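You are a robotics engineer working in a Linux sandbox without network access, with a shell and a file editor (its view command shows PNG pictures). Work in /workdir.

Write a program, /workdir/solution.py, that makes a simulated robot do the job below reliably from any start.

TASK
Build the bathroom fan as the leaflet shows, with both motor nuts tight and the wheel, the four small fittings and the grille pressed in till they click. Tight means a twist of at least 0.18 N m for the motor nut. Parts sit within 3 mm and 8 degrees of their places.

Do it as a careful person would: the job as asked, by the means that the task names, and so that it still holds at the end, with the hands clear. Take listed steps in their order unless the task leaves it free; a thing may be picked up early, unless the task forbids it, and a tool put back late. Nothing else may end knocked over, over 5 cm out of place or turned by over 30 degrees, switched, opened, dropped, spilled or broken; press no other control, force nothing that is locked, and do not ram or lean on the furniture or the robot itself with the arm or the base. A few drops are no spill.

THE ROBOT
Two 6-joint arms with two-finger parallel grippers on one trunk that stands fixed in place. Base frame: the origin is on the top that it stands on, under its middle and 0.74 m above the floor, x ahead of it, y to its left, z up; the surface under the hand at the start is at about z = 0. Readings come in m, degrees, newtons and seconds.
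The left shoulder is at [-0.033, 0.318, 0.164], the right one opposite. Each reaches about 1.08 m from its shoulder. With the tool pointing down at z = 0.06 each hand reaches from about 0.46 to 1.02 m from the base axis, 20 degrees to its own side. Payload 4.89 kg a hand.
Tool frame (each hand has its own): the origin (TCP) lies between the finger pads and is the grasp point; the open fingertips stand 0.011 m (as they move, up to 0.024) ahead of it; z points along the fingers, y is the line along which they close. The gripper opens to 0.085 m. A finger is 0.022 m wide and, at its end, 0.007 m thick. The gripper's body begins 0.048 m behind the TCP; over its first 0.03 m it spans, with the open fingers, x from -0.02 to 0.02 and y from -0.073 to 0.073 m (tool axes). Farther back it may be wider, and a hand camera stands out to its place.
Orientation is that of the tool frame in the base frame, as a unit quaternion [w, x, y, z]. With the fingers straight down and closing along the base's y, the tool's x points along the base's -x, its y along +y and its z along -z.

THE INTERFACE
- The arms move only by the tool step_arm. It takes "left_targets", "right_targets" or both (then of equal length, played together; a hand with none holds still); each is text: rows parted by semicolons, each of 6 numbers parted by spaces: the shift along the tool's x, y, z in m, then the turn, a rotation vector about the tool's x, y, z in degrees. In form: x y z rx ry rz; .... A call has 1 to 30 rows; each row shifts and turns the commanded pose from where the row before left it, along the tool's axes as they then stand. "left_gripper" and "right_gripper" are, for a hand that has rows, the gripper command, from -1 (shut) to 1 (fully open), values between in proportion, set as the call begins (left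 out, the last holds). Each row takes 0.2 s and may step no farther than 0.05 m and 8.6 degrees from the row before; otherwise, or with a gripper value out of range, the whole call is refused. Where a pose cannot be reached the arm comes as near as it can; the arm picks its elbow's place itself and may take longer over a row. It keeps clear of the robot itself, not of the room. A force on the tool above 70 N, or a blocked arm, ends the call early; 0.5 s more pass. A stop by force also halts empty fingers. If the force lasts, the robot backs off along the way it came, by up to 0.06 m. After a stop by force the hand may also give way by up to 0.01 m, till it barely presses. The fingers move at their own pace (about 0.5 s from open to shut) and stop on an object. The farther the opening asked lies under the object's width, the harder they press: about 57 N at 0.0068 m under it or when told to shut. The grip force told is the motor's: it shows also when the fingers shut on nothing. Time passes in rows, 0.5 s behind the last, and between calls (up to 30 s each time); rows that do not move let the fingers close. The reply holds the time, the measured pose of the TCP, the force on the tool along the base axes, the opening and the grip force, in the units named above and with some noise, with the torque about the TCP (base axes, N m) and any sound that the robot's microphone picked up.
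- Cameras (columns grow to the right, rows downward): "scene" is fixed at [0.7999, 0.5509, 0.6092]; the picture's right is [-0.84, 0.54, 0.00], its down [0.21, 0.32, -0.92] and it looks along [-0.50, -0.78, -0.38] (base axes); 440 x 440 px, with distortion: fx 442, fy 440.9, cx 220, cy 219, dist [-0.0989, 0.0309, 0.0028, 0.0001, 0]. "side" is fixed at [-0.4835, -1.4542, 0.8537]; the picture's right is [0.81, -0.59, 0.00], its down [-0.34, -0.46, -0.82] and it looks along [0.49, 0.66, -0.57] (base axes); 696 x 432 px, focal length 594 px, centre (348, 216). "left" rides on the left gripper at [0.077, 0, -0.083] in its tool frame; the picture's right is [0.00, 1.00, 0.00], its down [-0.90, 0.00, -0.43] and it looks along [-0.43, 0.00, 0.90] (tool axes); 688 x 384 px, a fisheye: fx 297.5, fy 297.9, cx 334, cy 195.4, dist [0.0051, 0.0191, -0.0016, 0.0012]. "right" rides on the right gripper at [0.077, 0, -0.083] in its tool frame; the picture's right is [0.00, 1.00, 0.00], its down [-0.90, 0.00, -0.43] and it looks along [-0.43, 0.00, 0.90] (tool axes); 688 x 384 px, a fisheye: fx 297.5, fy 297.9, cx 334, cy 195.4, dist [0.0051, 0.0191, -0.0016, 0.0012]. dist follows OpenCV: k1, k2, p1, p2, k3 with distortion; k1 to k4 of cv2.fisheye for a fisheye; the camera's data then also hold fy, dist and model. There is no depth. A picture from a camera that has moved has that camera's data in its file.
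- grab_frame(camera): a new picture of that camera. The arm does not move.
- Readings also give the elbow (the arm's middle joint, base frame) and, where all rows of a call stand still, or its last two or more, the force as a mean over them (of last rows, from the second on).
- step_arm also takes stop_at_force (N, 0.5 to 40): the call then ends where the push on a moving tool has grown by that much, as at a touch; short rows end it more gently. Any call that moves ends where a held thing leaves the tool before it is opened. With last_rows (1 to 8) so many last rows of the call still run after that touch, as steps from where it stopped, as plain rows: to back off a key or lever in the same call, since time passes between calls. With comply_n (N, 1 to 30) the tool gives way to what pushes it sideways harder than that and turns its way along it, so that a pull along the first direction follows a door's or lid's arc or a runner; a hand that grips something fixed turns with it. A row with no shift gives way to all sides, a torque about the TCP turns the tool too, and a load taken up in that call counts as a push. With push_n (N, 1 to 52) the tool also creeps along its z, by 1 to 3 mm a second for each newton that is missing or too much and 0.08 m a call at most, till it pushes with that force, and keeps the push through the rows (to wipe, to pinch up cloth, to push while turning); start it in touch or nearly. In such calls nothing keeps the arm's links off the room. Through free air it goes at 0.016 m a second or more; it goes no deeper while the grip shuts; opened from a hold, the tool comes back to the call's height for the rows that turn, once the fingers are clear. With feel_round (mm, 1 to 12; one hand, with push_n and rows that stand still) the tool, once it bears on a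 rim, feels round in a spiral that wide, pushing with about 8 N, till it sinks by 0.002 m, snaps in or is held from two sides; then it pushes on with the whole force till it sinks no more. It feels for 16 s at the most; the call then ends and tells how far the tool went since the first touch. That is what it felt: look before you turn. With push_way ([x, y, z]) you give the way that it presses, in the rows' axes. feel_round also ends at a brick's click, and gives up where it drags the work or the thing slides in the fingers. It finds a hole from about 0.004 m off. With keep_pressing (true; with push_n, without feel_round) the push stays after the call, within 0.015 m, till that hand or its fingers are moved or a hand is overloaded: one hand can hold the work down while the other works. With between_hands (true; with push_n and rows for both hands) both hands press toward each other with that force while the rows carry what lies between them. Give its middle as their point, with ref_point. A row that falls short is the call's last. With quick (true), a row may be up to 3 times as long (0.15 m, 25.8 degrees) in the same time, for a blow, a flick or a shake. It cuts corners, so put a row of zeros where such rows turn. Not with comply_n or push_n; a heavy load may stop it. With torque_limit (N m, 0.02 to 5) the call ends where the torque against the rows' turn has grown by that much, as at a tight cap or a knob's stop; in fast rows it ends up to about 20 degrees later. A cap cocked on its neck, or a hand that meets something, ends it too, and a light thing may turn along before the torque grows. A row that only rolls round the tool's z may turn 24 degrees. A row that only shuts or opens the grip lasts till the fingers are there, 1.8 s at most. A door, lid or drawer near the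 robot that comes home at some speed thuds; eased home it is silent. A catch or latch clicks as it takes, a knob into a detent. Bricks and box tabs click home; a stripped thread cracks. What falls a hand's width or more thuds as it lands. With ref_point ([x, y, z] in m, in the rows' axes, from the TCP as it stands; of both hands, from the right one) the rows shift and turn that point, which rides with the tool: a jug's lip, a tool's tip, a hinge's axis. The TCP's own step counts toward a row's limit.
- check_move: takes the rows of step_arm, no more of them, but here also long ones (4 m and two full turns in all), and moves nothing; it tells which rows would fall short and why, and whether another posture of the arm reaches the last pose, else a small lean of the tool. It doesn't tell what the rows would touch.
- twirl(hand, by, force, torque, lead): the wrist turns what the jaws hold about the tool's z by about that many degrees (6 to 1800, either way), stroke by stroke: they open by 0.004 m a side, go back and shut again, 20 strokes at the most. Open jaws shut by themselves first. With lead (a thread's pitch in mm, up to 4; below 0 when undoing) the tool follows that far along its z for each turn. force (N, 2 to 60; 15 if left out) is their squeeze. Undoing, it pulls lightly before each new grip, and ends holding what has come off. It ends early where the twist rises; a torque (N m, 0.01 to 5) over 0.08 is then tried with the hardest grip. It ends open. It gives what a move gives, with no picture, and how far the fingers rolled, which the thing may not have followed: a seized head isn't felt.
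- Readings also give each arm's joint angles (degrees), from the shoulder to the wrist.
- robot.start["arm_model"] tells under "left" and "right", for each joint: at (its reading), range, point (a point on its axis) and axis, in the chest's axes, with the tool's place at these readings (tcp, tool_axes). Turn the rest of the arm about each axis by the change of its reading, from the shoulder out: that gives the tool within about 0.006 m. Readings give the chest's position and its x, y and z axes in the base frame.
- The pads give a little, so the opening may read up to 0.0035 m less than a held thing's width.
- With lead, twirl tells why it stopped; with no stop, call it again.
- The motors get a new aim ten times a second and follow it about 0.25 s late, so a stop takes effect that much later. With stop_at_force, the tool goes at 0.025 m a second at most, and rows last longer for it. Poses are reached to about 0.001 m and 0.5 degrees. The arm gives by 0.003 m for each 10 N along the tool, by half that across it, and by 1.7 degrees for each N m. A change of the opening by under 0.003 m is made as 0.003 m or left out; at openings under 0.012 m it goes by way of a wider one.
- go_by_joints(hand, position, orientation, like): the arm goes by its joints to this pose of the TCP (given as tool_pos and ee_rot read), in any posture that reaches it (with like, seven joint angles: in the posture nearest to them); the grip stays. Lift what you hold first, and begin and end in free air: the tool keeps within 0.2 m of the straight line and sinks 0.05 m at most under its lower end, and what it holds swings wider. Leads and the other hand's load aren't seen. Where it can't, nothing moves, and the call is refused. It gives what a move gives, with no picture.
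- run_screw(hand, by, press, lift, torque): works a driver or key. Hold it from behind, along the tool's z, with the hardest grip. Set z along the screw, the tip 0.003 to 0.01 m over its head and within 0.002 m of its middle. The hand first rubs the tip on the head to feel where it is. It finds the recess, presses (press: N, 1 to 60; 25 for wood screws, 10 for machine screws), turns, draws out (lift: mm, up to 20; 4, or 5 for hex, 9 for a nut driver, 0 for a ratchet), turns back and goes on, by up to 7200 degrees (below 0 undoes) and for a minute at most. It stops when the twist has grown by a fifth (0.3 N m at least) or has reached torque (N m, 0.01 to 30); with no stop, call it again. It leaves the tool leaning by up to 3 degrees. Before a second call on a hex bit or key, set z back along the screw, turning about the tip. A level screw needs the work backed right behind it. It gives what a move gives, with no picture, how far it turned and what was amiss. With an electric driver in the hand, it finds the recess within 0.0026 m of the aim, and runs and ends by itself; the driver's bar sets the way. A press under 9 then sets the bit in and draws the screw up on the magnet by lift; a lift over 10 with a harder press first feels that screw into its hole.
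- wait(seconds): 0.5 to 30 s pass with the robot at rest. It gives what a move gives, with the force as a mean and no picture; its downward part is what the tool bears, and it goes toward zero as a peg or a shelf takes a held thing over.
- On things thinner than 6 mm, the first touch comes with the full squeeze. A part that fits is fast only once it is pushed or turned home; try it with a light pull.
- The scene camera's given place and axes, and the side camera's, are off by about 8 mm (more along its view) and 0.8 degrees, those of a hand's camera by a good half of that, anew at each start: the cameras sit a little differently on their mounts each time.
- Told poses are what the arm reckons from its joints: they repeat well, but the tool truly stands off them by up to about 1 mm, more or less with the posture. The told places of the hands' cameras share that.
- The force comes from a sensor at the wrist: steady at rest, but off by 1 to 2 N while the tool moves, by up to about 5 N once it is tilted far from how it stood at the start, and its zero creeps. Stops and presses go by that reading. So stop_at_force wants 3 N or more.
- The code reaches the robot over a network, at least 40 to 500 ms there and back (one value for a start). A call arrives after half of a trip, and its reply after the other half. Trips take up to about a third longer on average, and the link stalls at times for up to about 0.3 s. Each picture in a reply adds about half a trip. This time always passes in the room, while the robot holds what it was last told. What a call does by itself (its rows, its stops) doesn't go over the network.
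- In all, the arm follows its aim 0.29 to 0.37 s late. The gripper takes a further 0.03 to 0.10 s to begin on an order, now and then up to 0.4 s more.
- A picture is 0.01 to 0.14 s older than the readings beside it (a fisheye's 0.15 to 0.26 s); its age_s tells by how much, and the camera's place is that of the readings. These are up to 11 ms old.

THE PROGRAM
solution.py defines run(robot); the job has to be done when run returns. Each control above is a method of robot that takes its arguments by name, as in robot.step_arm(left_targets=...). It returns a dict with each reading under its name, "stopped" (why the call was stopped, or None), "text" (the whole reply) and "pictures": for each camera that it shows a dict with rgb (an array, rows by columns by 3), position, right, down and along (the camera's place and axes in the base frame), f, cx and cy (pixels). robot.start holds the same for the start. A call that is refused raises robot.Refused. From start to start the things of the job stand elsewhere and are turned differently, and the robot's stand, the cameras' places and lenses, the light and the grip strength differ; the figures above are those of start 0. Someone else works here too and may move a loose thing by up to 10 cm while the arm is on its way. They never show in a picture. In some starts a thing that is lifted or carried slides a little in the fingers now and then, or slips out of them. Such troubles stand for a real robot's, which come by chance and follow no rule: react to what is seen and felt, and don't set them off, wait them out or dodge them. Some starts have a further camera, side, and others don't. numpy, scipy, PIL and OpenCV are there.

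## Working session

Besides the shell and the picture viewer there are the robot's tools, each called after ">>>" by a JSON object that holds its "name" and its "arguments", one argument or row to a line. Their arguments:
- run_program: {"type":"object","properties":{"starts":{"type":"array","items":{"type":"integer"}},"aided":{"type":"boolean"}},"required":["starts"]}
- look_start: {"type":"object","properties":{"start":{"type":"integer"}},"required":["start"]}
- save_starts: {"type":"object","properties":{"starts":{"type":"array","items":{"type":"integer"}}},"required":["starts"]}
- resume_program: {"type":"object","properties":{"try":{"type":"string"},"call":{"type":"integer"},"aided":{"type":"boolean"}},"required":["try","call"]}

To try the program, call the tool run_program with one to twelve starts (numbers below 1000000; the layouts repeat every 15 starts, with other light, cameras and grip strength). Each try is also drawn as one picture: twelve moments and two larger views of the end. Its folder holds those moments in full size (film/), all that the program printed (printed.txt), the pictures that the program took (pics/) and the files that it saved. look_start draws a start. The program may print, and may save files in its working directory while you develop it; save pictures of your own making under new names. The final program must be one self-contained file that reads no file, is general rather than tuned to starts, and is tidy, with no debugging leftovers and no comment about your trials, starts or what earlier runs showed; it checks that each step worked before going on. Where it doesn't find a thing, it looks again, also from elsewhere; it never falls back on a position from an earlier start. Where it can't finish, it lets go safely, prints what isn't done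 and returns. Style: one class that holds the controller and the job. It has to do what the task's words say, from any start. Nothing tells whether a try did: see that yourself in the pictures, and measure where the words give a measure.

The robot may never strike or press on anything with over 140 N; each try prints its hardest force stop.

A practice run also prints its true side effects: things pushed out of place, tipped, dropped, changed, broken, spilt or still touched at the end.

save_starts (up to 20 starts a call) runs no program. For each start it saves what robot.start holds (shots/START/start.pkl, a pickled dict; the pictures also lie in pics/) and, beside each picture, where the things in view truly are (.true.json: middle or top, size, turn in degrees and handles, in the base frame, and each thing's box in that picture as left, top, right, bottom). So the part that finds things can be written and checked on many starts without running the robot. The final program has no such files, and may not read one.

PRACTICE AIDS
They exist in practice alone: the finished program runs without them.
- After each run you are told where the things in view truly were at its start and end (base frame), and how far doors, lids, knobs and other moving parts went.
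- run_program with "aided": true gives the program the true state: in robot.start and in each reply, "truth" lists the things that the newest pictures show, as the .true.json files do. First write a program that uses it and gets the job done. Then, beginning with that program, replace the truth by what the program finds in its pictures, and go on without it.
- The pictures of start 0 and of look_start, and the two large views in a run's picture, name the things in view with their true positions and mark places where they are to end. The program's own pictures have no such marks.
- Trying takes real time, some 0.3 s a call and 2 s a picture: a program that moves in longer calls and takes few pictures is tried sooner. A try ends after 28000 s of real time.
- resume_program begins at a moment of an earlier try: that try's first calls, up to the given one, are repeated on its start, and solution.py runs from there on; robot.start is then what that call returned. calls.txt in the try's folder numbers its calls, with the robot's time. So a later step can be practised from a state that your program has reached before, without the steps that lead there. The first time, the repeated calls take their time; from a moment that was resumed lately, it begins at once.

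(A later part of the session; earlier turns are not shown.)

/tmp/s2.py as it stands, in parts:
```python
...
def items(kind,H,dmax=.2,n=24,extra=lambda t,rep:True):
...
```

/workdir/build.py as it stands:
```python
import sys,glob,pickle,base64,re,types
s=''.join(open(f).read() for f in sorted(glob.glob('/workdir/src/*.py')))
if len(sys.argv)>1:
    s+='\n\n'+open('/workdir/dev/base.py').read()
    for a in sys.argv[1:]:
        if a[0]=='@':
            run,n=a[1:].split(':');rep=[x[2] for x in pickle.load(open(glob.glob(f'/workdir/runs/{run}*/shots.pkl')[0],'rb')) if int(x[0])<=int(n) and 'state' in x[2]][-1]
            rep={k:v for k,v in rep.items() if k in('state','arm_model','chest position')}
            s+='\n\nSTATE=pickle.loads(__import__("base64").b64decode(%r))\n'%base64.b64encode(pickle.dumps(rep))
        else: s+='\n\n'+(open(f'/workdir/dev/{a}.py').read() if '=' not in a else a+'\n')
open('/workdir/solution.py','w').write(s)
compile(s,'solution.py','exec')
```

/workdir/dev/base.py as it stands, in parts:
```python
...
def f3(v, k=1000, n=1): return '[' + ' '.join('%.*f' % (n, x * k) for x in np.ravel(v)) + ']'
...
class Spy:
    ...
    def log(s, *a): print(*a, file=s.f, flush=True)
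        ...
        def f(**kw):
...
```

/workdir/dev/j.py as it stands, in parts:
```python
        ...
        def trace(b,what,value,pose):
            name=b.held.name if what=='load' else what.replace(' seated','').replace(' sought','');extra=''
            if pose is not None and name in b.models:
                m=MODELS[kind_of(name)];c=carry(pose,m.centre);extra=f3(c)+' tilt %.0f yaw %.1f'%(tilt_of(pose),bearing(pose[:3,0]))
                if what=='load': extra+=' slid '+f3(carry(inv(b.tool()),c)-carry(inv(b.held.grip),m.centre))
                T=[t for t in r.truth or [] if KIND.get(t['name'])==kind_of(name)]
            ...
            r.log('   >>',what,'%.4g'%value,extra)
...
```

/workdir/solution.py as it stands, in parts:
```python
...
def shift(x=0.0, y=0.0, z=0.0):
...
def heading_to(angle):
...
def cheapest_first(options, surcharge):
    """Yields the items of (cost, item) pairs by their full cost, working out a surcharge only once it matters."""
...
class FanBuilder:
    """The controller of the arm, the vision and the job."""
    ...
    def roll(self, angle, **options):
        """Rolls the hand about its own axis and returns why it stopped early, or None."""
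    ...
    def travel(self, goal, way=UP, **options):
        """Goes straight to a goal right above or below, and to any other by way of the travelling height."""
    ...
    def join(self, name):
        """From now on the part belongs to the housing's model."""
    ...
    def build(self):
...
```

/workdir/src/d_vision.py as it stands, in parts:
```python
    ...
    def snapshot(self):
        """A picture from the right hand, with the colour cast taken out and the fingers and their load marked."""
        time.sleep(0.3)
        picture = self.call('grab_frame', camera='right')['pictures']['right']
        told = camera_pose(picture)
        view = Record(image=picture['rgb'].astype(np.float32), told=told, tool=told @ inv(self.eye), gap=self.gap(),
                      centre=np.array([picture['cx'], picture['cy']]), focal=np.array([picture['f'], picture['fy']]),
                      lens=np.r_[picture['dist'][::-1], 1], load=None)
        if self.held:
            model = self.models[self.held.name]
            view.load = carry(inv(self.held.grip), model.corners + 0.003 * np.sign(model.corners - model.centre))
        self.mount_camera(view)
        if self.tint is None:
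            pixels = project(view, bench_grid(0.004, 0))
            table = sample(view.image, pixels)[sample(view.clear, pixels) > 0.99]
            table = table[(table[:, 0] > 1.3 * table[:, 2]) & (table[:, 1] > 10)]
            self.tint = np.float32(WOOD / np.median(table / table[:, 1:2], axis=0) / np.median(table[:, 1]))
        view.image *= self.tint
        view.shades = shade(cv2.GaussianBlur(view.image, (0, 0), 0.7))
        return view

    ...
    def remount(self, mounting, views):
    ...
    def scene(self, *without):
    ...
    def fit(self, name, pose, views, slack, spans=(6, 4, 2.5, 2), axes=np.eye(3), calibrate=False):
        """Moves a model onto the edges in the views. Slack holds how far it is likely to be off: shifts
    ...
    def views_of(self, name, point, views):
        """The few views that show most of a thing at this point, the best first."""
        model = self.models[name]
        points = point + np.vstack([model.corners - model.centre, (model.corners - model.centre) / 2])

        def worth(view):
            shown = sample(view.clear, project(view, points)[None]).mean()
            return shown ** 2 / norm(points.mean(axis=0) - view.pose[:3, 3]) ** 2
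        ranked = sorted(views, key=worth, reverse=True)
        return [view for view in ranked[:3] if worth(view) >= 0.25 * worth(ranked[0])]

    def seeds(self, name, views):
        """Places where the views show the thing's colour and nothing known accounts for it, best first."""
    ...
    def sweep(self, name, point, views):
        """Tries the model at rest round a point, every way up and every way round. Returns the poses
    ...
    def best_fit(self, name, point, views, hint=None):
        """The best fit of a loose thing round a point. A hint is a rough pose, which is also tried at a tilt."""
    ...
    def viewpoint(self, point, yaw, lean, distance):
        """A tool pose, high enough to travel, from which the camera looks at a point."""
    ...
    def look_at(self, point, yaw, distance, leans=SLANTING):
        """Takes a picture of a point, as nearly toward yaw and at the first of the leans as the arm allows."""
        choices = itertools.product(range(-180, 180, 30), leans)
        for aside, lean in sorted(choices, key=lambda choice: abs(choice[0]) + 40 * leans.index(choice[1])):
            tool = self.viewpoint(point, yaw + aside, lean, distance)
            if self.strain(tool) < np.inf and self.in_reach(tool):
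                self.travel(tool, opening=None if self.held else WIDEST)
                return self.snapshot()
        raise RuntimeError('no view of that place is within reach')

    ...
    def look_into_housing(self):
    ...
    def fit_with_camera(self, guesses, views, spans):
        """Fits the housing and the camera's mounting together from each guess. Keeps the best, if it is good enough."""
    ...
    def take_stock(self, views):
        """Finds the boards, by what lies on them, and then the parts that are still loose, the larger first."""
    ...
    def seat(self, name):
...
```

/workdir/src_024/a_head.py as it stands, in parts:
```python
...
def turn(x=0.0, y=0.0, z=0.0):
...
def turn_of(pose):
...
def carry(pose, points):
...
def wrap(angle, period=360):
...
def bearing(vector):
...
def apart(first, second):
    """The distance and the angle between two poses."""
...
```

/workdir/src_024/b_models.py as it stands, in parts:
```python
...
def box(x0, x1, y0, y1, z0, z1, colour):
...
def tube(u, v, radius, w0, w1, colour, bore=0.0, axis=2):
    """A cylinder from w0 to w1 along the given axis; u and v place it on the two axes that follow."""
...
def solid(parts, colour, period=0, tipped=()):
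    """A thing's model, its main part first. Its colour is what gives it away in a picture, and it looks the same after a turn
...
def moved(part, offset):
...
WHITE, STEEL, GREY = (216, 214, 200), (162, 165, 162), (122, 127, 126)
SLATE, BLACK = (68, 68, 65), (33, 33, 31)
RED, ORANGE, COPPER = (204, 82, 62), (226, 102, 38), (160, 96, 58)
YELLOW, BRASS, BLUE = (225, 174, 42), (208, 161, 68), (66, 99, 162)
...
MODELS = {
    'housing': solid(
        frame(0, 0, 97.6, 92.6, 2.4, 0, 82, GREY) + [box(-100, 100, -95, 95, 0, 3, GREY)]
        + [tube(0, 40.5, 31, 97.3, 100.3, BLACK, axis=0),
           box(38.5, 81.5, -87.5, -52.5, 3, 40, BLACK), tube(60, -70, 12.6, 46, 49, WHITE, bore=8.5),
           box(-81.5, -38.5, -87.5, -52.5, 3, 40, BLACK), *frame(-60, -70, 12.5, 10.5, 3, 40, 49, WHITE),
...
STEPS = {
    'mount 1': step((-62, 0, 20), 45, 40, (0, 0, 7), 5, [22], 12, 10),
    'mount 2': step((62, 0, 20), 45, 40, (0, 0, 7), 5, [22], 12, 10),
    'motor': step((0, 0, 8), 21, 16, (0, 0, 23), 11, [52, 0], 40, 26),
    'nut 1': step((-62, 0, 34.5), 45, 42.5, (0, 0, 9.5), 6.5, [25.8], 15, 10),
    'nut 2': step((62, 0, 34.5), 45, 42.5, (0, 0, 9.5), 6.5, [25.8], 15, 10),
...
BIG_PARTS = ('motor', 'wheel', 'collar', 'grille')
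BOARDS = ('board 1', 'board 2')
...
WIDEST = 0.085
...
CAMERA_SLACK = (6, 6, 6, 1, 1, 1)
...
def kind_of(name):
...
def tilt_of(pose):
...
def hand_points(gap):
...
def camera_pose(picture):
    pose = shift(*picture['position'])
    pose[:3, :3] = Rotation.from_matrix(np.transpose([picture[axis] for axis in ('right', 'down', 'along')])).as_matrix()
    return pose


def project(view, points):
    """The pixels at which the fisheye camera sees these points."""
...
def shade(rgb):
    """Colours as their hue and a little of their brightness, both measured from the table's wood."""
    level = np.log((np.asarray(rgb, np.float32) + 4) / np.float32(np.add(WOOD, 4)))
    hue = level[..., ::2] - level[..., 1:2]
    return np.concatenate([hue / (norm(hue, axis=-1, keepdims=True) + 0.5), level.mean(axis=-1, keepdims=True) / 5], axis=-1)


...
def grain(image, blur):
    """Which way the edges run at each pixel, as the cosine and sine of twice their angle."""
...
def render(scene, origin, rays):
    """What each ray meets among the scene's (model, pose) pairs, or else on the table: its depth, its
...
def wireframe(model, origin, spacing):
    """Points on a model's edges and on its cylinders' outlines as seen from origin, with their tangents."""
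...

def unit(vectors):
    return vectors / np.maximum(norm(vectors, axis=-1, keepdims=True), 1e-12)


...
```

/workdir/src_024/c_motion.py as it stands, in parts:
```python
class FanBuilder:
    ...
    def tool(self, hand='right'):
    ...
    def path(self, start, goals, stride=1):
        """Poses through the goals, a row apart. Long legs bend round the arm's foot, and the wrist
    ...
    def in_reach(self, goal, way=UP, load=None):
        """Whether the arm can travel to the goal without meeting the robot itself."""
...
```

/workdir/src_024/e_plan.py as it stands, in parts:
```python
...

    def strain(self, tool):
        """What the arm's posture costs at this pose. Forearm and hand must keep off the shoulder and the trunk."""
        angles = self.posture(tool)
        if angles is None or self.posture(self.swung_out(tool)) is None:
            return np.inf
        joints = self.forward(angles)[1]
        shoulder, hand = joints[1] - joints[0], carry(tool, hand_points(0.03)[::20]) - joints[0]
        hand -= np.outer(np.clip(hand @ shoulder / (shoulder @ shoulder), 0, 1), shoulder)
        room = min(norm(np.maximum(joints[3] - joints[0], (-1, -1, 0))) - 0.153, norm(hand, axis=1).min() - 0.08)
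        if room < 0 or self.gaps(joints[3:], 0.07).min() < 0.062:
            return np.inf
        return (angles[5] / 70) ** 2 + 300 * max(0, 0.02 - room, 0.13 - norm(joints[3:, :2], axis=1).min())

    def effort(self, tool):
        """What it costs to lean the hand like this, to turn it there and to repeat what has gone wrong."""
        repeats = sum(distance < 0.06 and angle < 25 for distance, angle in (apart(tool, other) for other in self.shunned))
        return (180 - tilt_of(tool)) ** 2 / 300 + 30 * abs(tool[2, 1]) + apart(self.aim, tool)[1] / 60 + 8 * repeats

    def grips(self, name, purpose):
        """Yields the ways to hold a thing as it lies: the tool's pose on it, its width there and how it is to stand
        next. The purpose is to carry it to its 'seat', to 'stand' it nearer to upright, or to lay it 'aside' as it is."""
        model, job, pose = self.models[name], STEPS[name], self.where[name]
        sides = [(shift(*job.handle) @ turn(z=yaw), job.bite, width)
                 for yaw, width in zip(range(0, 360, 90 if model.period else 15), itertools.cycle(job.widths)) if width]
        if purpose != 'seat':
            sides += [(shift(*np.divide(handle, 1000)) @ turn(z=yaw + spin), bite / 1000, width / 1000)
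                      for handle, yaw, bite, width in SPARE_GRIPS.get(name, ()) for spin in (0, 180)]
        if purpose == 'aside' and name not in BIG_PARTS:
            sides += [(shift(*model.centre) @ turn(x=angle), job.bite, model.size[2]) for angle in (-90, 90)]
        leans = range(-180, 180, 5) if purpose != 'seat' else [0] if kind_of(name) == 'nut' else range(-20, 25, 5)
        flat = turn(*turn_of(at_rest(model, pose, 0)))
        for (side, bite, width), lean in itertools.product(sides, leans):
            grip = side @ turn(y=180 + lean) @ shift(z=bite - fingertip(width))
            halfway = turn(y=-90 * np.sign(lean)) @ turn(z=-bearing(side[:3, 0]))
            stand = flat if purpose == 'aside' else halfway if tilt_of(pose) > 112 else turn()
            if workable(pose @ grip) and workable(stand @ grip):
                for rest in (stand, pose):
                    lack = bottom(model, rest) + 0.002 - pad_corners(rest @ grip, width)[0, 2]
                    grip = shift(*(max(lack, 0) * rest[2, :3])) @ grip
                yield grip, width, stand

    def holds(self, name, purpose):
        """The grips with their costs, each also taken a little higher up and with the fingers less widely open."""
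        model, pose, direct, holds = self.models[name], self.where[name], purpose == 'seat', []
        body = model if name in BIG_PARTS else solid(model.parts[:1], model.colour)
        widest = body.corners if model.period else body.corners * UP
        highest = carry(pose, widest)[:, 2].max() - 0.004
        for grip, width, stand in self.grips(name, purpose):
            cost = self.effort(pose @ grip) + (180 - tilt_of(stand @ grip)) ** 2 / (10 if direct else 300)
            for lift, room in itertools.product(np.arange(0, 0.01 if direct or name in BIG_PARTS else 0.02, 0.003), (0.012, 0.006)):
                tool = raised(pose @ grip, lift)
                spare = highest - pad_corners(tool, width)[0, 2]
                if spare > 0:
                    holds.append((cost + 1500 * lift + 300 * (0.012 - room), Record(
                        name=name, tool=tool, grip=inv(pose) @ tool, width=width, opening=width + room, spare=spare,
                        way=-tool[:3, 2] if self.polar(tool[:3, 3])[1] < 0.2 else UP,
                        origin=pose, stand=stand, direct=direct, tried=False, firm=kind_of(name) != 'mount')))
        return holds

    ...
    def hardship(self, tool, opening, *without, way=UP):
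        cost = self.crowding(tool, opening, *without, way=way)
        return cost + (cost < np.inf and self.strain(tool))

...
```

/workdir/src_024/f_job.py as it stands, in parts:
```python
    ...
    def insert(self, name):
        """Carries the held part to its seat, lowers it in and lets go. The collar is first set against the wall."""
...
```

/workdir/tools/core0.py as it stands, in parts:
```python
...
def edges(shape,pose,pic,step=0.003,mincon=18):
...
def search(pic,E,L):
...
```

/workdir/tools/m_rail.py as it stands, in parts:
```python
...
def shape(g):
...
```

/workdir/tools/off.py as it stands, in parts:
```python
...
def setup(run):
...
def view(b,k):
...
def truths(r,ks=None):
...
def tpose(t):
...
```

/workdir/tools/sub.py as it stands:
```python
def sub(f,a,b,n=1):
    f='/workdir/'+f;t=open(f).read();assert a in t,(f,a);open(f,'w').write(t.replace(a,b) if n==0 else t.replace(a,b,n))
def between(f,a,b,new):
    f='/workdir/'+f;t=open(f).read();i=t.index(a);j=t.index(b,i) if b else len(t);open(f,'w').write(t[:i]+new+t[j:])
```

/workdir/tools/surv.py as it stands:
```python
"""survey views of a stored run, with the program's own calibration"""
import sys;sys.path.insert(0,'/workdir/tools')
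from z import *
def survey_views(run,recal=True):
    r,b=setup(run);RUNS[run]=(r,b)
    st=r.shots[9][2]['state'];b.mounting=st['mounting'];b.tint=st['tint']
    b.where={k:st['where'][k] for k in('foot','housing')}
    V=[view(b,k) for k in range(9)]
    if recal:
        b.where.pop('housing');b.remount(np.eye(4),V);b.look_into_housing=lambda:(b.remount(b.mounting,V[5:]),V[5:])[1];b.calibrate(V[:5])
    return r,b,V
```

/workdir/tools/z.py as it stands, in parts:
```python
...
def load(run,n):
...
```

```bash
cd /workdir && python3 - <<'E'
import sys;sys.path.insert(0,'tools')
from sub import *
sub('src/e_plan.py',"def strain(self, tool):","def strain(self, tool, opening):")
sub('src/e_plan.py',"carry(tool, hand_points(0.03)[::20]) - joints[0]","carry(tool, hand_points(opening)[::20]) - joints[0]")
sub('src/e_plan.py',"self.strain(tool))","self.strain(tool, opening))")
sub('src/e_plan.py','''    def effort(self, tool):
        """What it costs to lean the hand like this, to turn it there and to repeat what has gone wrong."""
        repeats = sum(distance < 0.06 and angle < 25 for distance, angle in (apart(tool, other) for other in self.shunned))
        return (180 - tilt_of(tool)) ** 2 / 300 + 30 * abs(tool[2, 1]) + apart(self.aim, tool)[1] / 60 + 8 * repeats
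''','''    def failures(self, tool):
        """How often something has gone wrong at about this pose, in the step at hand."""
        return sum(distance < 0.06 and angle < 25 for distance, angle in (apart(tool, other) for other in self.shunned))

    def effort(self, tool):
        """What it costs to lean the hand like this, to turn it there and to repeat what has gone wrong."""
        return (180 - tilt_of(tool)) ** 2 / 300 + 30 * abs(tool[2, 1]) + apart(self.aim, tool)[1] / 60 + 8 * self.failures(tool)
''')
sub('src/d_vision.py',"if self.strain(tool) < np.inf and self.in_reach(tool):","if self.strain(tool, WIDEST) < np.inf and self.in_reach(tool):")
sub('src/b_models.py','''def unit(vectors):''','''def outline_of(model, margin=0.0):
    points = wireframe(model, model.centre, 0.003)[0]
    return points + margin * np.sign(points - model.centre)


def unit(vectors):''')
sub('src/d_vision.py','''        model = self.models[name]
        outline = wireframe(model, model.centre, 0.003)[0]
''','''        model, outline = self.models[name], outline_of(self.models[name])
''')
sub('src/d_vision.py','''            model = self.models[self.held.name]
            view.load = carry(inv(self.held.grip), model.corners + 0.003 * np.sign(model.corners - model.centre))
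''','''            view.load = carry(inv(self.held.grip), outline_of(self.models[self.held.name], 0.003))
''')
E
cat > /tmp/t3.py <<'E'
import sys,re;sys.path.insert(0,'/workdir/tools')
from off import *
# every in-hand housing check of some runs: count, share and the error of the fit
out={}
for run in sys.argv[1:]:
    r,b=setup(run);L=open(f'/workdir/runs/{run}/log.txt').read()
    for k,(n,p,rep) in enumerate(r.shots):
        st=rep.get('state')
        if not st or not st['held']: continue
        m=re.search(r'^%s pic right.*\n(   >> load.*\n)+   >> housing'%n,L,re.M)
        if not m: continue
        b.eye=st['eye'];b.mounting=st['mounting'];b.tint=st['tint'];b.where=dict(st['where']);b.held=Record(**st['held']);b.models['housing']=MODELS['housing']
        for name in st['fitted']: b.models['housing']=solid(b.models['housing'].parts+[moved(q,STEPS[name].seat[:3,3]) for q in b.models[name].parts],GREY,360)
        v=view(b,k);f=b.fit('housing',b.where['housing'],[v],(3,3,0,0,0,3))
        t=[t for t in rep.get('truth',[]) if t['name']=='fan housing']
        e=norm(carry(f.pose,MODELS['housing'].centre)[:2]-t[0]['centre'][:2])*1000 if t else -1
        out.setdefault(kind_of(b.held.name),[]).append((f.count,f.share,e))
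for k,v in out.items():
    v=np.array(v);print('%-10s n%d count min %d med %d | share min %.2f p10 %.2f med %.2f | err med %.1f max %.1f'%(k,len(v),v[:,0].min(),np.median(v[:,0]),v[:,1].min(),np.percentile(v[:,1],10),np.median(v[:,1]),np.median(v[:,2]),v[:,2].max()))
print(np.round(sorted(out['collar']),2).tolist())
E
export OMP_NUM_THREADS=1; python3 /tmp/t3.py $(ls runs | grep '^024' | grep -v "34\|35")
```

```text
mount      n40 count min 344 med 541 | share min 0.58 p10 0.65 med 0.76 | err med 1.1 max 1.8
motor      n20 count min 296 med 404 | share min 0.70 p10 0.71 med 0.77 | err med 0.9 max 1.5
nut        n40 count min 463 med 626 | share min 0.60 p10 0.69 med 0.76 | err med 1.1 max 2.3
wheel      n20 count min 379 med 447 | share min 0.71 p10 0.74 med 0.80 | err med 0.9 max 1.5
gland      n20 count min 407 med 685 | share min 0.68 p10 0.72 med 0.78 | err med 1.0 max 2.0
receptacle n20 count min 488 med 685 | share min 0.67 p10 0.71 med 0.78 | err med 1.0 max 2.3
sensor     n20 count min 441 med 638 | share min 0.64 p10 0.70 med 0.78 | err med 0.8 max 2.2
capacitor  n20 count min 518 med 717 | share min 0.64 p10 0.71 med 0.76 | err med 1.3 max 2.1
collar     n22 count min 171 med 552 | share min 0.71 p10 0.76 med 0.82 | err med 1.0 max 2.1
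[[171.0, 0.79, 1.4], [171.0, 0.79, 1.14], [176.0, 0.73, 0.89], [184.0, 0.87, 0.22], [197.0, 0.82, 0.16], [204.0, 0.71, 1.49], [206.0, 0.89, 0.63], [212.0, 0.87, 0.86], [538.0, 0.81, 1.22], [547.0, 0.8, 1.6], [548.0, 0.76, 0.94], [557.0, 0.84, 0.36], [560.0, 0.79, 1.07], [561.0, 0.83, 0.3], [569.0, 0.83, 2.11], [600.0, 0.8, 1.1], [609.0, 0.88, 0.6], [611.0, 0.83, 0.96], [616.0, 0.78, 1.32], [617.0, 0.85, 0.39], [622.0, 0.85, 1.78], [639.0, 0.84, 2.05]]
```

```bash
cd /workdir && cat > /tmp/t4.py <<'E'
import sys;sys.path.insert(0,'/workdir/tools')
from surv import *
def score(b,V,T):
    S=[];E=[]
    for t in T:
        k=t['kind']
        if k in('housing',) or t.get('tilt',0)>5: continue
        n=k+' 1' if k in('nut','mount','board') else k
        p=tpose(t);near=b.views_of(n,np.array(t['centre']),V)
        f=b.fit(n,p,near,(5,5,0,0,0,8),(5,3.5,2.5,2));S.append(f.share);E.append(norm(carry(f.pose,b.models[n].centre)[:2]-t['centre'][:2])*1000)
    return 'share %.2f/%.2f err %.1f/%.1f'%(np.mean(S),np.min(S),np.mean(E),np.max(E))
for run in sys.argv[1:]:
    r,b,V=survey_views(run);T=truths(r,range(9));h=b.where['housing'];m0=b.mounting
    s=run+' close: '+score(b,V,T)
    f=b.fit('housing',h,V,(10,10,0,0,0,5),(5,4,3,2,2),calibrate=True);b.where['housing']=f.pose
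    s+=' | all: '+score(b,V,T)+' d'+f3((inv(m0)@b.mounting)[:3,3])+f3(turn_of(inv(m0)@b.mounting),1,2)
    print(s,flush=True)
E
export OMP_NUM_THREADS=1; (python3 /tmp/t4.py 024_start39 023_start19 024_start37 024_start30 024_start38 024_start31 > /tmp/c1.txt 2>&1 & python3 /tmp/t4.py 023_start9 024_start32 023_start22 024_start40 024_start33 023_start17 > /tmp/c2.txt 2>&1; wait); cat /tmp/c1.txt /tmp/c2.txt
```

```text
024_start39 close: share 0.68/0.56 err 1.6/3.0 | all: share 0.82/0.67 err 0.6/1.3 d[0.1 0.2 0.0][0.06 0.06 -0.60]
023_start19 close: share 0.74/0.53 err 1.5/3.0 | all: share 0.87/0.64 err 0.8/1.6 d[0.2 -0.1 -0.0][-0.02 -0.02 -0.38]
024_start37 close: share 0.81/0.68 err 1.4/2.2 | all: share 0.85/0.72 err 1.4/2.2 d[-0.0 0.0 0.0][0.02 -0.00 0.22]
024_start30 close: share 0.79/0.62 err 1.8/3.1 | all: share 0.90/0.78 err 1.0/1.7 d[-0.2 -0.0 -0.0][0.00 0.10 -0.44]
024_start38 close: share 0.93/0.83 err 1.1/1.8 | all: share 0.93/0.82 err 1.0/1.6 d[-0.2 0.1 0.1][0.03 0.08 -0.18]
024_start31 close: share 0.89/0.79 err 1.0/1.8 | all: share 0.90/0.80 err 1.1/1.7 d[0.3 -0.1 0.0][-0.02 -0.08 -0.04]
023_start9 close: share 0.67/0.55 err 2.5/3.4 | all: share 0.90/0.78 err 1.7/2.4 d[-0.6 -0.2 0.0][-0.04 0.23 -1.04]
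024_start32 close: share 0.81/0.68 err 0.7/1.2 | all: share 0.82/0.69 err 0.7/1.3 d[0.1 -0.4 -0.0][-0.10 0.01 -0.18]
023_start22 close: share 0.84/0.69 err 1.5/2.4 | all: share 0.88/0.76 err 1.3/1.8 d[0.5 -0.5 0.0][-0.12 -0.14 0.16]
024_start40 close: share 0.84/0.74 err 1.5/2.6 | all: share 0.85/0.75 err 1.4/2.4 d[0.6 0.2 -0.0][0.04 -0.15 -0.09]
024_start33 close: share 0.87/0.71 err 1.1/1.8 | all: share 0.90/0.72 err 1.1/1.9 d[0.7 -0.0 -0.0][-0.01 -0.17 0.03]
023_start17 close: share 0.81/0.68 err 1.6/2.3 | all: share 0.90/0.81 err 1.4/1.8 d[0.8 0.1 -0.0][0.01 -0.20 0.30]
```

```bash
cd /workdir && python3 - <<'E'
import sys;sys.path.insert(0,'tools')
from sub import *
between('src/d_vision.py','    def fit_with_camera(','    def take_stock(','''    def fit_with_camera(self, guesses, views, spans):
        """Fits the housing and the camera's mounting together from each guess. Keeps the best, and tells if it is good."""
        before, fits = self.mounting, []
        for guess in guesses:
            self.remount(before, views)
            fits.append(self.fit('housing', guess, views, (10, 10, 0, 0, 0, 5), spans, calibrate=True))
            fits[-1].mounting = self.mounting
        best = max(fits, key=attrgetter('share'))
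        self.trace('housing', best.share, best.pose)
        self.trace('second', sorted(f.share for f in fits)[-2], None)
        self.where['housing'] = best.pose
        self.remount(best.mounting, views)
        return best.share > 0.55

    def calibrate(self, views):
        """Finds the housing and, with it, how the camera truly sits on the hand. Returns the close views taken."""
        for point in self.seeds('housing', views)[:3]:
            near = self.views_of('housing', point, views)
            if self.fit_with_camera(self.sweep('housing', point, near[:2]), near[:1], (10, 7, 4, 3, 2)):
                close, pose = self.look_into_housing(), self.where['housing']
                if self.fit_with_camera([pose, pose @ turn(z=180)], views + close, (14, 10, 7, 5, 4, 3, 2, 2)):
                    return close
            del self.where['housing']
            self.remount(np.eye(4), views)
        return []

''')
E
cat > /tmp/t5.py <<'E'
import sys;sys.path.insert(0,'/workdir/tools')
exec(open('/tmp/t4.py').read().split('for run in')[0])
for run in sys.argv[1:]:
    r,b=setup(run);RUNS[run]=(r,b);L=[]
    b.trace=lambda w,v,p:L.append('%.2f'%v)
    V=[view(b,k) for k in range(5)]
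    b.look_into_housing=lambda:[view(b,k) for k in range(5,9)]
    V+=b.calibrate(V);T=truths(r,range(9));t=[t for t in T if t['kind']=='housing'][0]
    print(run,L,'yaw err %.1f'%wrap(bearing(b.where['housing'][:3,0])-t['yaw']),score(b,V,T),flush=True)
E
export OMP_NUM_THREADS=1; (python3 /tmp/t5.py $(ls runs | grep '^024' | grep -v 34) > /tmp/c1.txt 2>&1 & python3 /tmp/t5.py $(ls runs | grep '^023') > /tmp/c2.txt 2>&1; wait); cat /tmp/c1.txt /tmp/c2.txt
```

```text
024_start30 ['0.80', '0.64', '0.81', '0.65'] yaw err -0.4 share 0.90/0.78 err 1.0/1.7
024_start31 ['0.81', '0.69', '0.81', '0.66'] yaw err -0.3 share 0.90/0.80 err 1.1/1.7
024_start32 ['0.80', '0.64', '0.78', '0.62'] yaw err -0.5 share 0.82/0.70 err 0.7/1.3
024_start33 ['0.85', '0.74', '0.84', '0.71'] yaw err -0.4 share 0.90/0.72 err 1.1/1.9
024_start35 ['0.71', '0.63', '0.87', '0.73'] yaw err 0.3 share 0.95/0.85 err 1.1/2.0
024_start36 ['0.85', '0.68', '0.82', '0.68'] yaw err 0.1 share 0.90/0.80 err 0.9/1.3
024_start37 ['0.84', '0.68', '0.78', '0.63'] yaw err 0.2 share 0.85/0.72 err 1.4/2.2
024_start38 ['0.87', '0.72', '0.84', '0.69'] yaw err -0.4 share 0.93/0.82 err 1.0/1.6
024_start39 ['0.81', '0.68', '0.80', '0.66'] yaw err -0.3 share 0.82/0.66 err 0.6/1.3
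024_start40 ['0.81', '0.68', '0.79', '0.66'] yaw err -0.2 share 0.85/0.75 err 1.4/2.4
024_start41 ['0.82', '0.68', '0.83', '0.68'] yaw err -0.0 share 0.88/0.75 err 1.1/1.6
023_start1 ['0.84', '0.70', '0.82', '0.68'] yaw err -0.3 share 0.90/0.82 err 0.7/1.5
023_start10 ['0.85', '0.73', '0.85', '0.74'] yaw err -0.3 share 0.90/0.67 err 1.0/1.7
023_start11 ['0.83', '0.68', '0.83', '0.68'] yaw err -0.1 share 0.85/0.73 err 1.3/2.3
023_start12 ['0.86', '0.74', '0.87', '0.73'] yaw err -0.2 share 0.91/0.82 err 1.1/2.3
023_start14 ['0.83', '0.71', '0.82', '0.70'] yaw err 0.3 share 0.90/0.68 err 0.6/1.1
023_start17 ['0.85', '0.71', '0.84', '0.69'] yaw err 0.5 share 0.90/0.81 err 1.4/1.8
023_start19 ['0.84', '0.70', '0.85', '0.72'] yaw err -0.3 share 0.87/0.64 err 0.8/1.6
023_start21 ['0.85', '0.67', '0.85', '0.72'] yaw err 0.1 share 0.93/0.81 err 0.6/1.0
023_start22 ['0.84', '0.70', '0.81', '0.66'] yaw err 0.2 share 0.88/0.76 err 1.3/1.9
023_start5 ['0.85', '0.67', '0.85', '0.70'] yaw err 0.3 share 0.92/0.82 err 0.9/1.3
023_start8 ['0.87', '0.72', '0.85', '0.71'] yaw err -0.3 share 0.93/0.82 err 0.9/1.7
023_start9 ['0.86', '0.73', '0.84', '0.70'] yaw err -0.3 share 0.91/0.78 err 1.7/2.4
```

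```bash
cd /workdir && python3 - <<'E'
import sys;sys.path.insert(0,'tools')
from sub import *
between('src/d_vision.py','        choices = itertools.product(range(-180, 180, 30), leans)','                self.travel(tool, opening=None','''        options = [(abs(aside) + 40 * rank, self.viewpoint(point, yaw + aside, lean, distance))
                   for aside in range(-180, 180, 30) for rank, lean in enumerate(leans)]
        for tool in cheapest_first(options, lambda one: self.strain(one, WIDEST) + 100 * self.failures(one)):
            if self.in_reach(tool):
''')
t=open('build.py').read()
t=t.replace("open('/workdir/solution.py','w')","else:\n    s=''.join(l for l in s.splitlines(True) if 'self.trace(' not in l)+'\\n\\ndef run(robot):\\n    FanBuilder(robot).build()\\n'\nopen('/workdir/solution.py','w')")
open('build.py','w').write(t)
E
python3 build.py && wc solution.py && awk 'length>120{print FILENAME":"FNR": "$0}' src/*.py; python3 -m pyflakes solution.py 2>&1 | head
```

```text
 1529  9974 81672 solution.py
src/b_models.py:26:     """A thing's model, its main part first. Its colour is what gives it away in a picture, and it looks the same after a turn
src/b_models.py:72:          box(-14, 14, -25.5, 25.5, 8, 35, COPPER), tube(0, 0, 10.5, 39.8, 42.5, STEEL), tube(0, 0, 6.75, 42.5, 46, STEEL),
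src/b_models.py:75:     'nut': solid([tube(0, 0, 12.2, 3.4, 15, BRASS), tube(0, 0, 7.9, 0, 3.4, BRASS), tube(0, 0, 3.3, -0.05, 15.05, BLACK)],
src/b_models.py:78:         [tube(0, 0, 50.4, 0, 2.5, WHITE), tube(0, 0, 49.4, 2.5, 21, STEEL, bore=42.3), tube(0, 0, 50.4, 21, 22, WHITE, bore=46),
src/b_models.py:83:         [box(-12, 12, -9.8, 9.8, 0, 30, WHITE)] + [box(x - 0.75, x + 0.75, -4, 4, 29, 30.05, BLACK) for x in (-5.8, 5.8)],
src/b_models.py:89:     'capacitor': solid([tube(0, 0, 12.6, 0, 35.6, YELLOW), tube(0, 0, 9, 35.6, 37, BLACK)], YELLOW, 0, [ON_HEAD, ON_SIDE]),
src/b_models.py:95:         [box(-111, 111, -106, 106, 7.5, 14, WHITE), box(-97, 97, -92, 92, 0, 7.5, WHITE), tube(0, 0, 20, 14, 32.7, WHITE),
src/b_models.py:180:               (-14, 14, [(g, t - 38), (g + 13, t - 38), (g + 20, t - 44), (g + 31, t - 44), (g + 31, t - 58), (g, t - 58)]),
src/b_models.py:231:     pose[:3, :3] = Rotation.from_matrix(np.transpose([picture[axis] for axis in ('right', 'down', 'along')])).as_matrix()
src/b_models.py:261:     return np.concatenate([hue / (norm(hue, axis=-1, keepdims=True) + 0.5), level.mean(axis=-1, keepdims=True) / 5], axis=-1)
src/d_vision.py:51:         scale = np.r_[slack, CAMERA_SLACK if calibrate else np.zeros(6)] * np.tile(np.repeat([0.001, np.pi / 180], 3), 2)
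src/d_vision.py:59:                 pull = np.stack([((project(view, edges.points + 1e-5 * axis) - edges.pixels) * edges.normals).sum(axis=1)
src/d_vision.py:132:         flows = [grain(view.image, max(1, 0.5 * step * view.focal[0] / norm(point - view.pose[:3, 3]))) for view in views]
src/d_vision.py:198:         if any(self.models[twin] is model and norm(self.seat(twin)[:2, 3] - middle[:2]) < 0.012 for twin in self.fitted):
src/d_vision.py:207:             guesses += [shift(*point) @ turn(*28 * heading_to(way)) @ shift(*-point) @ hint for way in range(0, 360, 60)]
src/d_vision.py:222:             best = max(best, self.best_fit(name, carry(best.pose, self.models[name].centre), views, best.pose), key=merit)
src/d_vision.py:251:         """Fits the housing and the camera's mounting together from each guess. Keeps the best, and tells if it is good."""
src/d_vision.py:282:             points += self.seeds('grille', views)[:3] + self.seeds('motor', views) if name in BOARDS else self.seeds(name, views)
src/e_plan.py:44:         return (180 - tilt_of(tool)) ** 2 / 300 + 30 * abs(tool[2, 1]) + apart(self.aim, tool)[1] / 60 + 8 * self.failures(tool)
src/e_plan.py:48:         next. The purpose is to carry it to its 'seat', to 'stand' it nearer to upright, or to lay it 'aside' as it is."""
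src/e_plan.py:77:             for lift, room in itertools.product(np.arange(0, 0.01 if direct or name in BIG_PARTS else 0.02, 0.003), (0.012, 0.006)):
src/e_plan.py:94:         grid[..., 2] = np.maximum(sky[2] + rays[:, 2] * render(self.scene(name), sky, rays).depth, 0).reshape(grid.shape[:2])
src/e_plan.py:170:             for hold in cheapest_first(self.holds(name, purpose), lambda one: self.hardship(one.tool, one.opening, way=one.way)):
python3.13: No module named pyflakes
```

```bash
cd /workdir && python3 - <<'E'
import sys;sys.path.insert(0,'tools')
from sub import *
B,D,E='src/b_models.py','src/d_vision.py','src/e_plan.py'
sub(B,'''    """A thing's model, its main part first. Its colour is what gives it away in a picture, and it looks the same after a turn
    by period about z (0: round). Tipped lists the turns about x, then y, in which it may lie other than upright."""''',
'''    """A thing's model, its main part first. Its colour is what gives it away in a picture, and it looks the same
    after a turn by period about z (0: round). Tipped lists the turns about x, then y, in which it may also lie."""''')
sub(B,'''         box(-14, 14, -25.5, 25.5, 8, 35, COPPER), tube(0, 0, 10.5, 39.8, 42.5, STEEL), tube(0, 0, 6.75, 42.5, 46, STEEL),
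         tube(0, 0, 3, 46, 64, STEEL), tube(-62''','''         box(-14, 14, -25.5, 25.5, 8, 35, COPPER), tube(0, 0, 10.5, 39.8, 42.5, STEEL),
         tube(0, 0, 6.75, 42.5, 46, STEEL), tube(0, 0, 3, 46, 64, STEEL),
         tube(-62''')
sub(B,'''    'nut': solid([tube(0, 0, 12.2, 3.4, 15, BRASS), tube(0, 0, 7.9, 0, 3.4, BRASS), tube(0, 0, 3.3, -0.05, 15.05, BLACK)],
                 BRASS,''','''    'nut': solid(
        [tube(0, 0, 12.2, 3.4, 15, BRASS), tube(0, 0, 7.9, 0, 3.4, BRASS), tube(0, 0, 3.3, -0.05, 15.05, BLACK)],
        BRASS,''')
sub(B,'''bore=42.3), tube(0, 0, 50.4, 21, 22, WHITE, bore=46),
         tube(0, 0, 9, 2.5, 26, WHITE), tube(0, 0, 3, 25, 26.05, SLATE)], WHITE),''','''bore=42.3),
         tube(0, 0, 50.4, 21, 22, WHITE, bore=46), tube(0, 0, 9, 2.5, 26, WHITE), tube(0, 0, 3, 25, 26.05, SLATE)],
        WHITE),''')
sub(B,'''[box(-12, 12, -9.8, 9.8, 0, 30, WHITE)] + [box''','''[box(-12, 12, -9.8, 9.8, 0, 30, WHITE)]
        + [box''')
sub(B,'''tube(0, 0, 9, 35.6, 37, BLACK)], YELLOW,''','''tube(0, 0, 9, 35.6, 37, BLACK)],
                       YELLOW,''')
sub(B,'''box(-97, 97, -92, 92, 0, 7.5, WHITE), tube(0, 0, 20, 14, 32.7, WHITE),
         tube(0, 0, 12, 32, 33, STEEL)] + [box''','''box(-97, 97, -92, 92, 0, 7.5, WHITE),
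         tube(0, 0, 20, 14, 32.7, WHITE), tube(0, 0, 12, 32, 33, STEEL)]
        + [box''')
sub(B,'''(g + 20, t - 44), (g + 31, t - 44), (g + 31, t - 58), (g, t - 58)]),''','''(g + 20, t - 44), (g + 31, t - 44), (g + 31, t - 58),
                         (g, t - 58)]),''')
sub(B,'''    pose = shift(*picture['position'])
    pose[:3, :3] = Rotation.from_matrix(np.transpose([picture[axis] for axis in ('right', 'down', 'along')])).as_matrix()''',
'''    pose, axes = shift(*picture['position']), [picture[axis] for axis in ('right', 'down', 'along')]
    pose[:3, :3] = Rotation.from_matrix(np.transpose(axes)).as_matrix()''')
sub(B,'''    hue = level[..., ::2] - level[..., 1:2]
    return np.concatenate([hue / (norm(hue, axis=-1, keepdims=True) + 0.5), level.mean(axis=-1, keepdims=True) / 5], axis=-1)''',
'''    hue, brightness = level[..., ::2] - level[..., 1:2], level.mean(axis=-1, keepdims=True)
    return np.concatenate([hue / (norm(hue, axis=-1, keepdims=True) + 0.5), brightness / 5], axis=-1)''')
sub(D,'''        scale = np.r_[slack, CAMERA_SLACK if calibrate else np.zeros(6)] * np.tile(np.repeat([0.001, np.pi / 180], 3), 2)
        total = np.zeros(12)''','''        units = np.tile(np.repeat([0.001, np.pi / 180], 3), 2)
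        scale, total = units * np.r_[slack, CAMERA_SLACK if calibrate else np.zeros(6)], np.zeros(12)''')
sub(D,'''                pull = np.stack([((project(view, edges.points + 1e-5 * axis) - edges.pixels) * edges.normals).sum(axis=1)
                                 for axis in np.eye(3)], axis=1) / 1e-5''','''                nudged = project(view, edges.points + 1e-5 * np.eye(3)[:, None])
                pull = ((nudged - edges.pixels) * edges.normals).sum(axis=2).T / 1e-5''')
sub(D,'''        flows = [grain(view.image, max(1, 0.5 * step * view.focal[0] / norm(point - view.pose[:3, 3]))) for view in views]''',
'''        flows = [grain(view.image, max(1, 0.5 * step * view.focal[0] / norm(point - view.pose[:3, 3])))
                 for view in views]''')
sub(D,'''        if any(self.models[twin] is model and norm(self.seat(twin)[:2, 3] - middle[:2]) < 0.012 for twin in self.fitted):
            found.share = 0.0''','''        for twin in self.fitted:
            if self.models[twin] is model and norm(self.seat(twin)[:2, 3] - middle[:2]) < 0.012:
                found.share = 0.0''')
sub(D,'''            guesses += [shift(*point) @ turn(*28 * heading_to(way)) @ shift(*-point) @ hint for way in range(0, 360, 60)]''',
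'''            tilts = [turn(*28 * heading_to(way)) for way in range(0, 360, 60)]
            guesses += [shift(*point) @ tilt @ shift(*-point) @ hint for tilt in tilts]''')
sub(D,'''            best = max(best, self.best_fit(name, carry(best.pose, self.models[name].centre), views, best.pose), key=merit)''',
'''            middle = carry(best.pose, self.models[name].centre)
            best = max(best, self.best_fit(name, middle, views, best.pose), key=merit)''')
sub(D,"together from each guess. Keeps the best, and tells if it is good.","together from each guess, keeps the best and tells if it will do.")
sub(D,"Fits the housing and the camera's mounting together from each guess,","Fits the housing and the camera's mounting from each guess,")
sub(D,'''            points += self.seeds('grille', views)[:3] + self.seeds('motor', views) if name in BOARDS else self.seeds(name, views)''',
'''            if name in BOARDS:
                points += self.seeds('grille', views)[:3]
            points += self.seeds('motor' if name in BOARDS else name, views)''')
sub(E,'''        return (180 - tilt_of(tool)) ** 2 / 300 + 30 * abs(tool[2, 1]) + apart(self.aim, tool)[1] / 60 + 8 * self.failures(tool)''',
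'''        leaning = (180 - tilt_of(tool)) ** 2 / 300 + 30 * abs(tool[2, 1])
        return leaning + apart(self.aim, tool)[1] / 60 + 8 * self.failures(tool)''')
sub(E,'''the tool's pose on it, its width there and how it is to stand
        next. The purpose is to carry it to its 'seat', to 'stand' it nearer to upright, or to lay it 'aside' as it is."""''',
'''the tool's pose on it, its width there and how it is to stand
        next. The purpose is to take it to its 'seat', to 'stand' it more upright, or to lay it 'aside' as it is."""''')
sub(E,'''        for grip, width, stand in self.grips(name, purpose):
            cost''','''        lifts = np.arange(0, 0.01 if direct or name in BIG_PARTS else 0.02, 0.003)
        for grip, width, stand in self.grips(name, purpose):
            cost''')
sub(E,"itertools.product(np.arange(0, 0.01 if direct or name in BIG_PARTS else 0.02, 0.003), (0.012, 0.006))","itertools.product(lifts, (0.012, 0.006))")
sub(E,'''        grid[..., 2] = np.maximum(sky[2] + rays[:, 2] * render(self.scene(name), sky, rays).depth, 0).reshape(grid.shape[:2])''',
'''        heights = sky[2] + rays[:, 2] * render(self.scene(name), sky, rays).depth
        grid[..., 2] = np.maximum(heights, 0).reshape(grid.shape[:2])''')
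sub(E,'''            for hold in cheapest_first(self.holds(name, purpose), lambda one: self.hardship(one.tool, one.opening, way=one.way)):''',
'''            holds = self.holds(name, purpose)
            for hold in cheapest_first(holds, lambda one: self.hardship(one.tool, one.opening, way=one.way)):''')
E
python3 build.py && awk 'length>120{print FILENAME":"FNR": "$0}' solution.py
export OMP_NUM_THREADS=1; python3 build.py j; (timeout 560 python3 tools/mock.py 3 1 > /tmp/m1.txt 2>&1 & timeout 560 python3 tools/t_survey.py 023_start5 024_start35 024_start39 023_start9 023_start19 024_start37 > /tmp/c1.txt 2>&1; wait); tail -5 /tmp/m1.txt; cat /tmp/c1.txt
```

```text
MOCK slip capacitor [ 0.343 -0.955  0.134]
capacitor: it has left the fingers
The fan is built.
023_start5 28s  boa0.93 boa0.95 mou1.02 mou0.94 mot0.87 nut0.97 nut0.91 whe0.86 gla0.94 rec0.95 sen0.91 cap0.84 col0.96 gri1.01
024_start35 26s  boa0.93 boa0.97 mou1.04 mou0.96 mot0.89 nut0.98 nut0.98 whe0.92 gla0.90 rec0.91 sen0.94 cap0.89 col0.98 gri1.02
024_start39 58s  boa0.89 boa0.91 mou0.87 mou0.99 mot0.79 nut0.78 nut0.68 whe0.81 gla0.85 rec0.86 sen0.71 cap0.85 col0.77 gri0.99
023_start9 31s  boa0.94 boa0.97 mou1.02 mou1.00 mot0.85 nut0.87 nut0.91 whe0.88 gla0.93 rec0.98 sen0.93 cap0.86 col0.79 gri1.02
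023_start19 34s  boa0.98 boa0.83 mou0.99 mou1.00 mot0.84 nut0.88 nut0.62 whe0.89 gla0.81 rec0.93 sen0.87 cap0.93 col0.89 gri1.02
024_start37 81s  boa0.82 boa0.92 mou1.02 mou0.99 mot0.84 nut0.79 [nut 2 0.68 e3 tilt0/30] whe0.83 gla0.90 rec0.91 sen0.72 cap0.77 col0.74 gri0.98
```

```bash
cd /workdir && rm -rf src_025 && cp -r src src_025 && python3 build.py j
```

```text
(no output)
```

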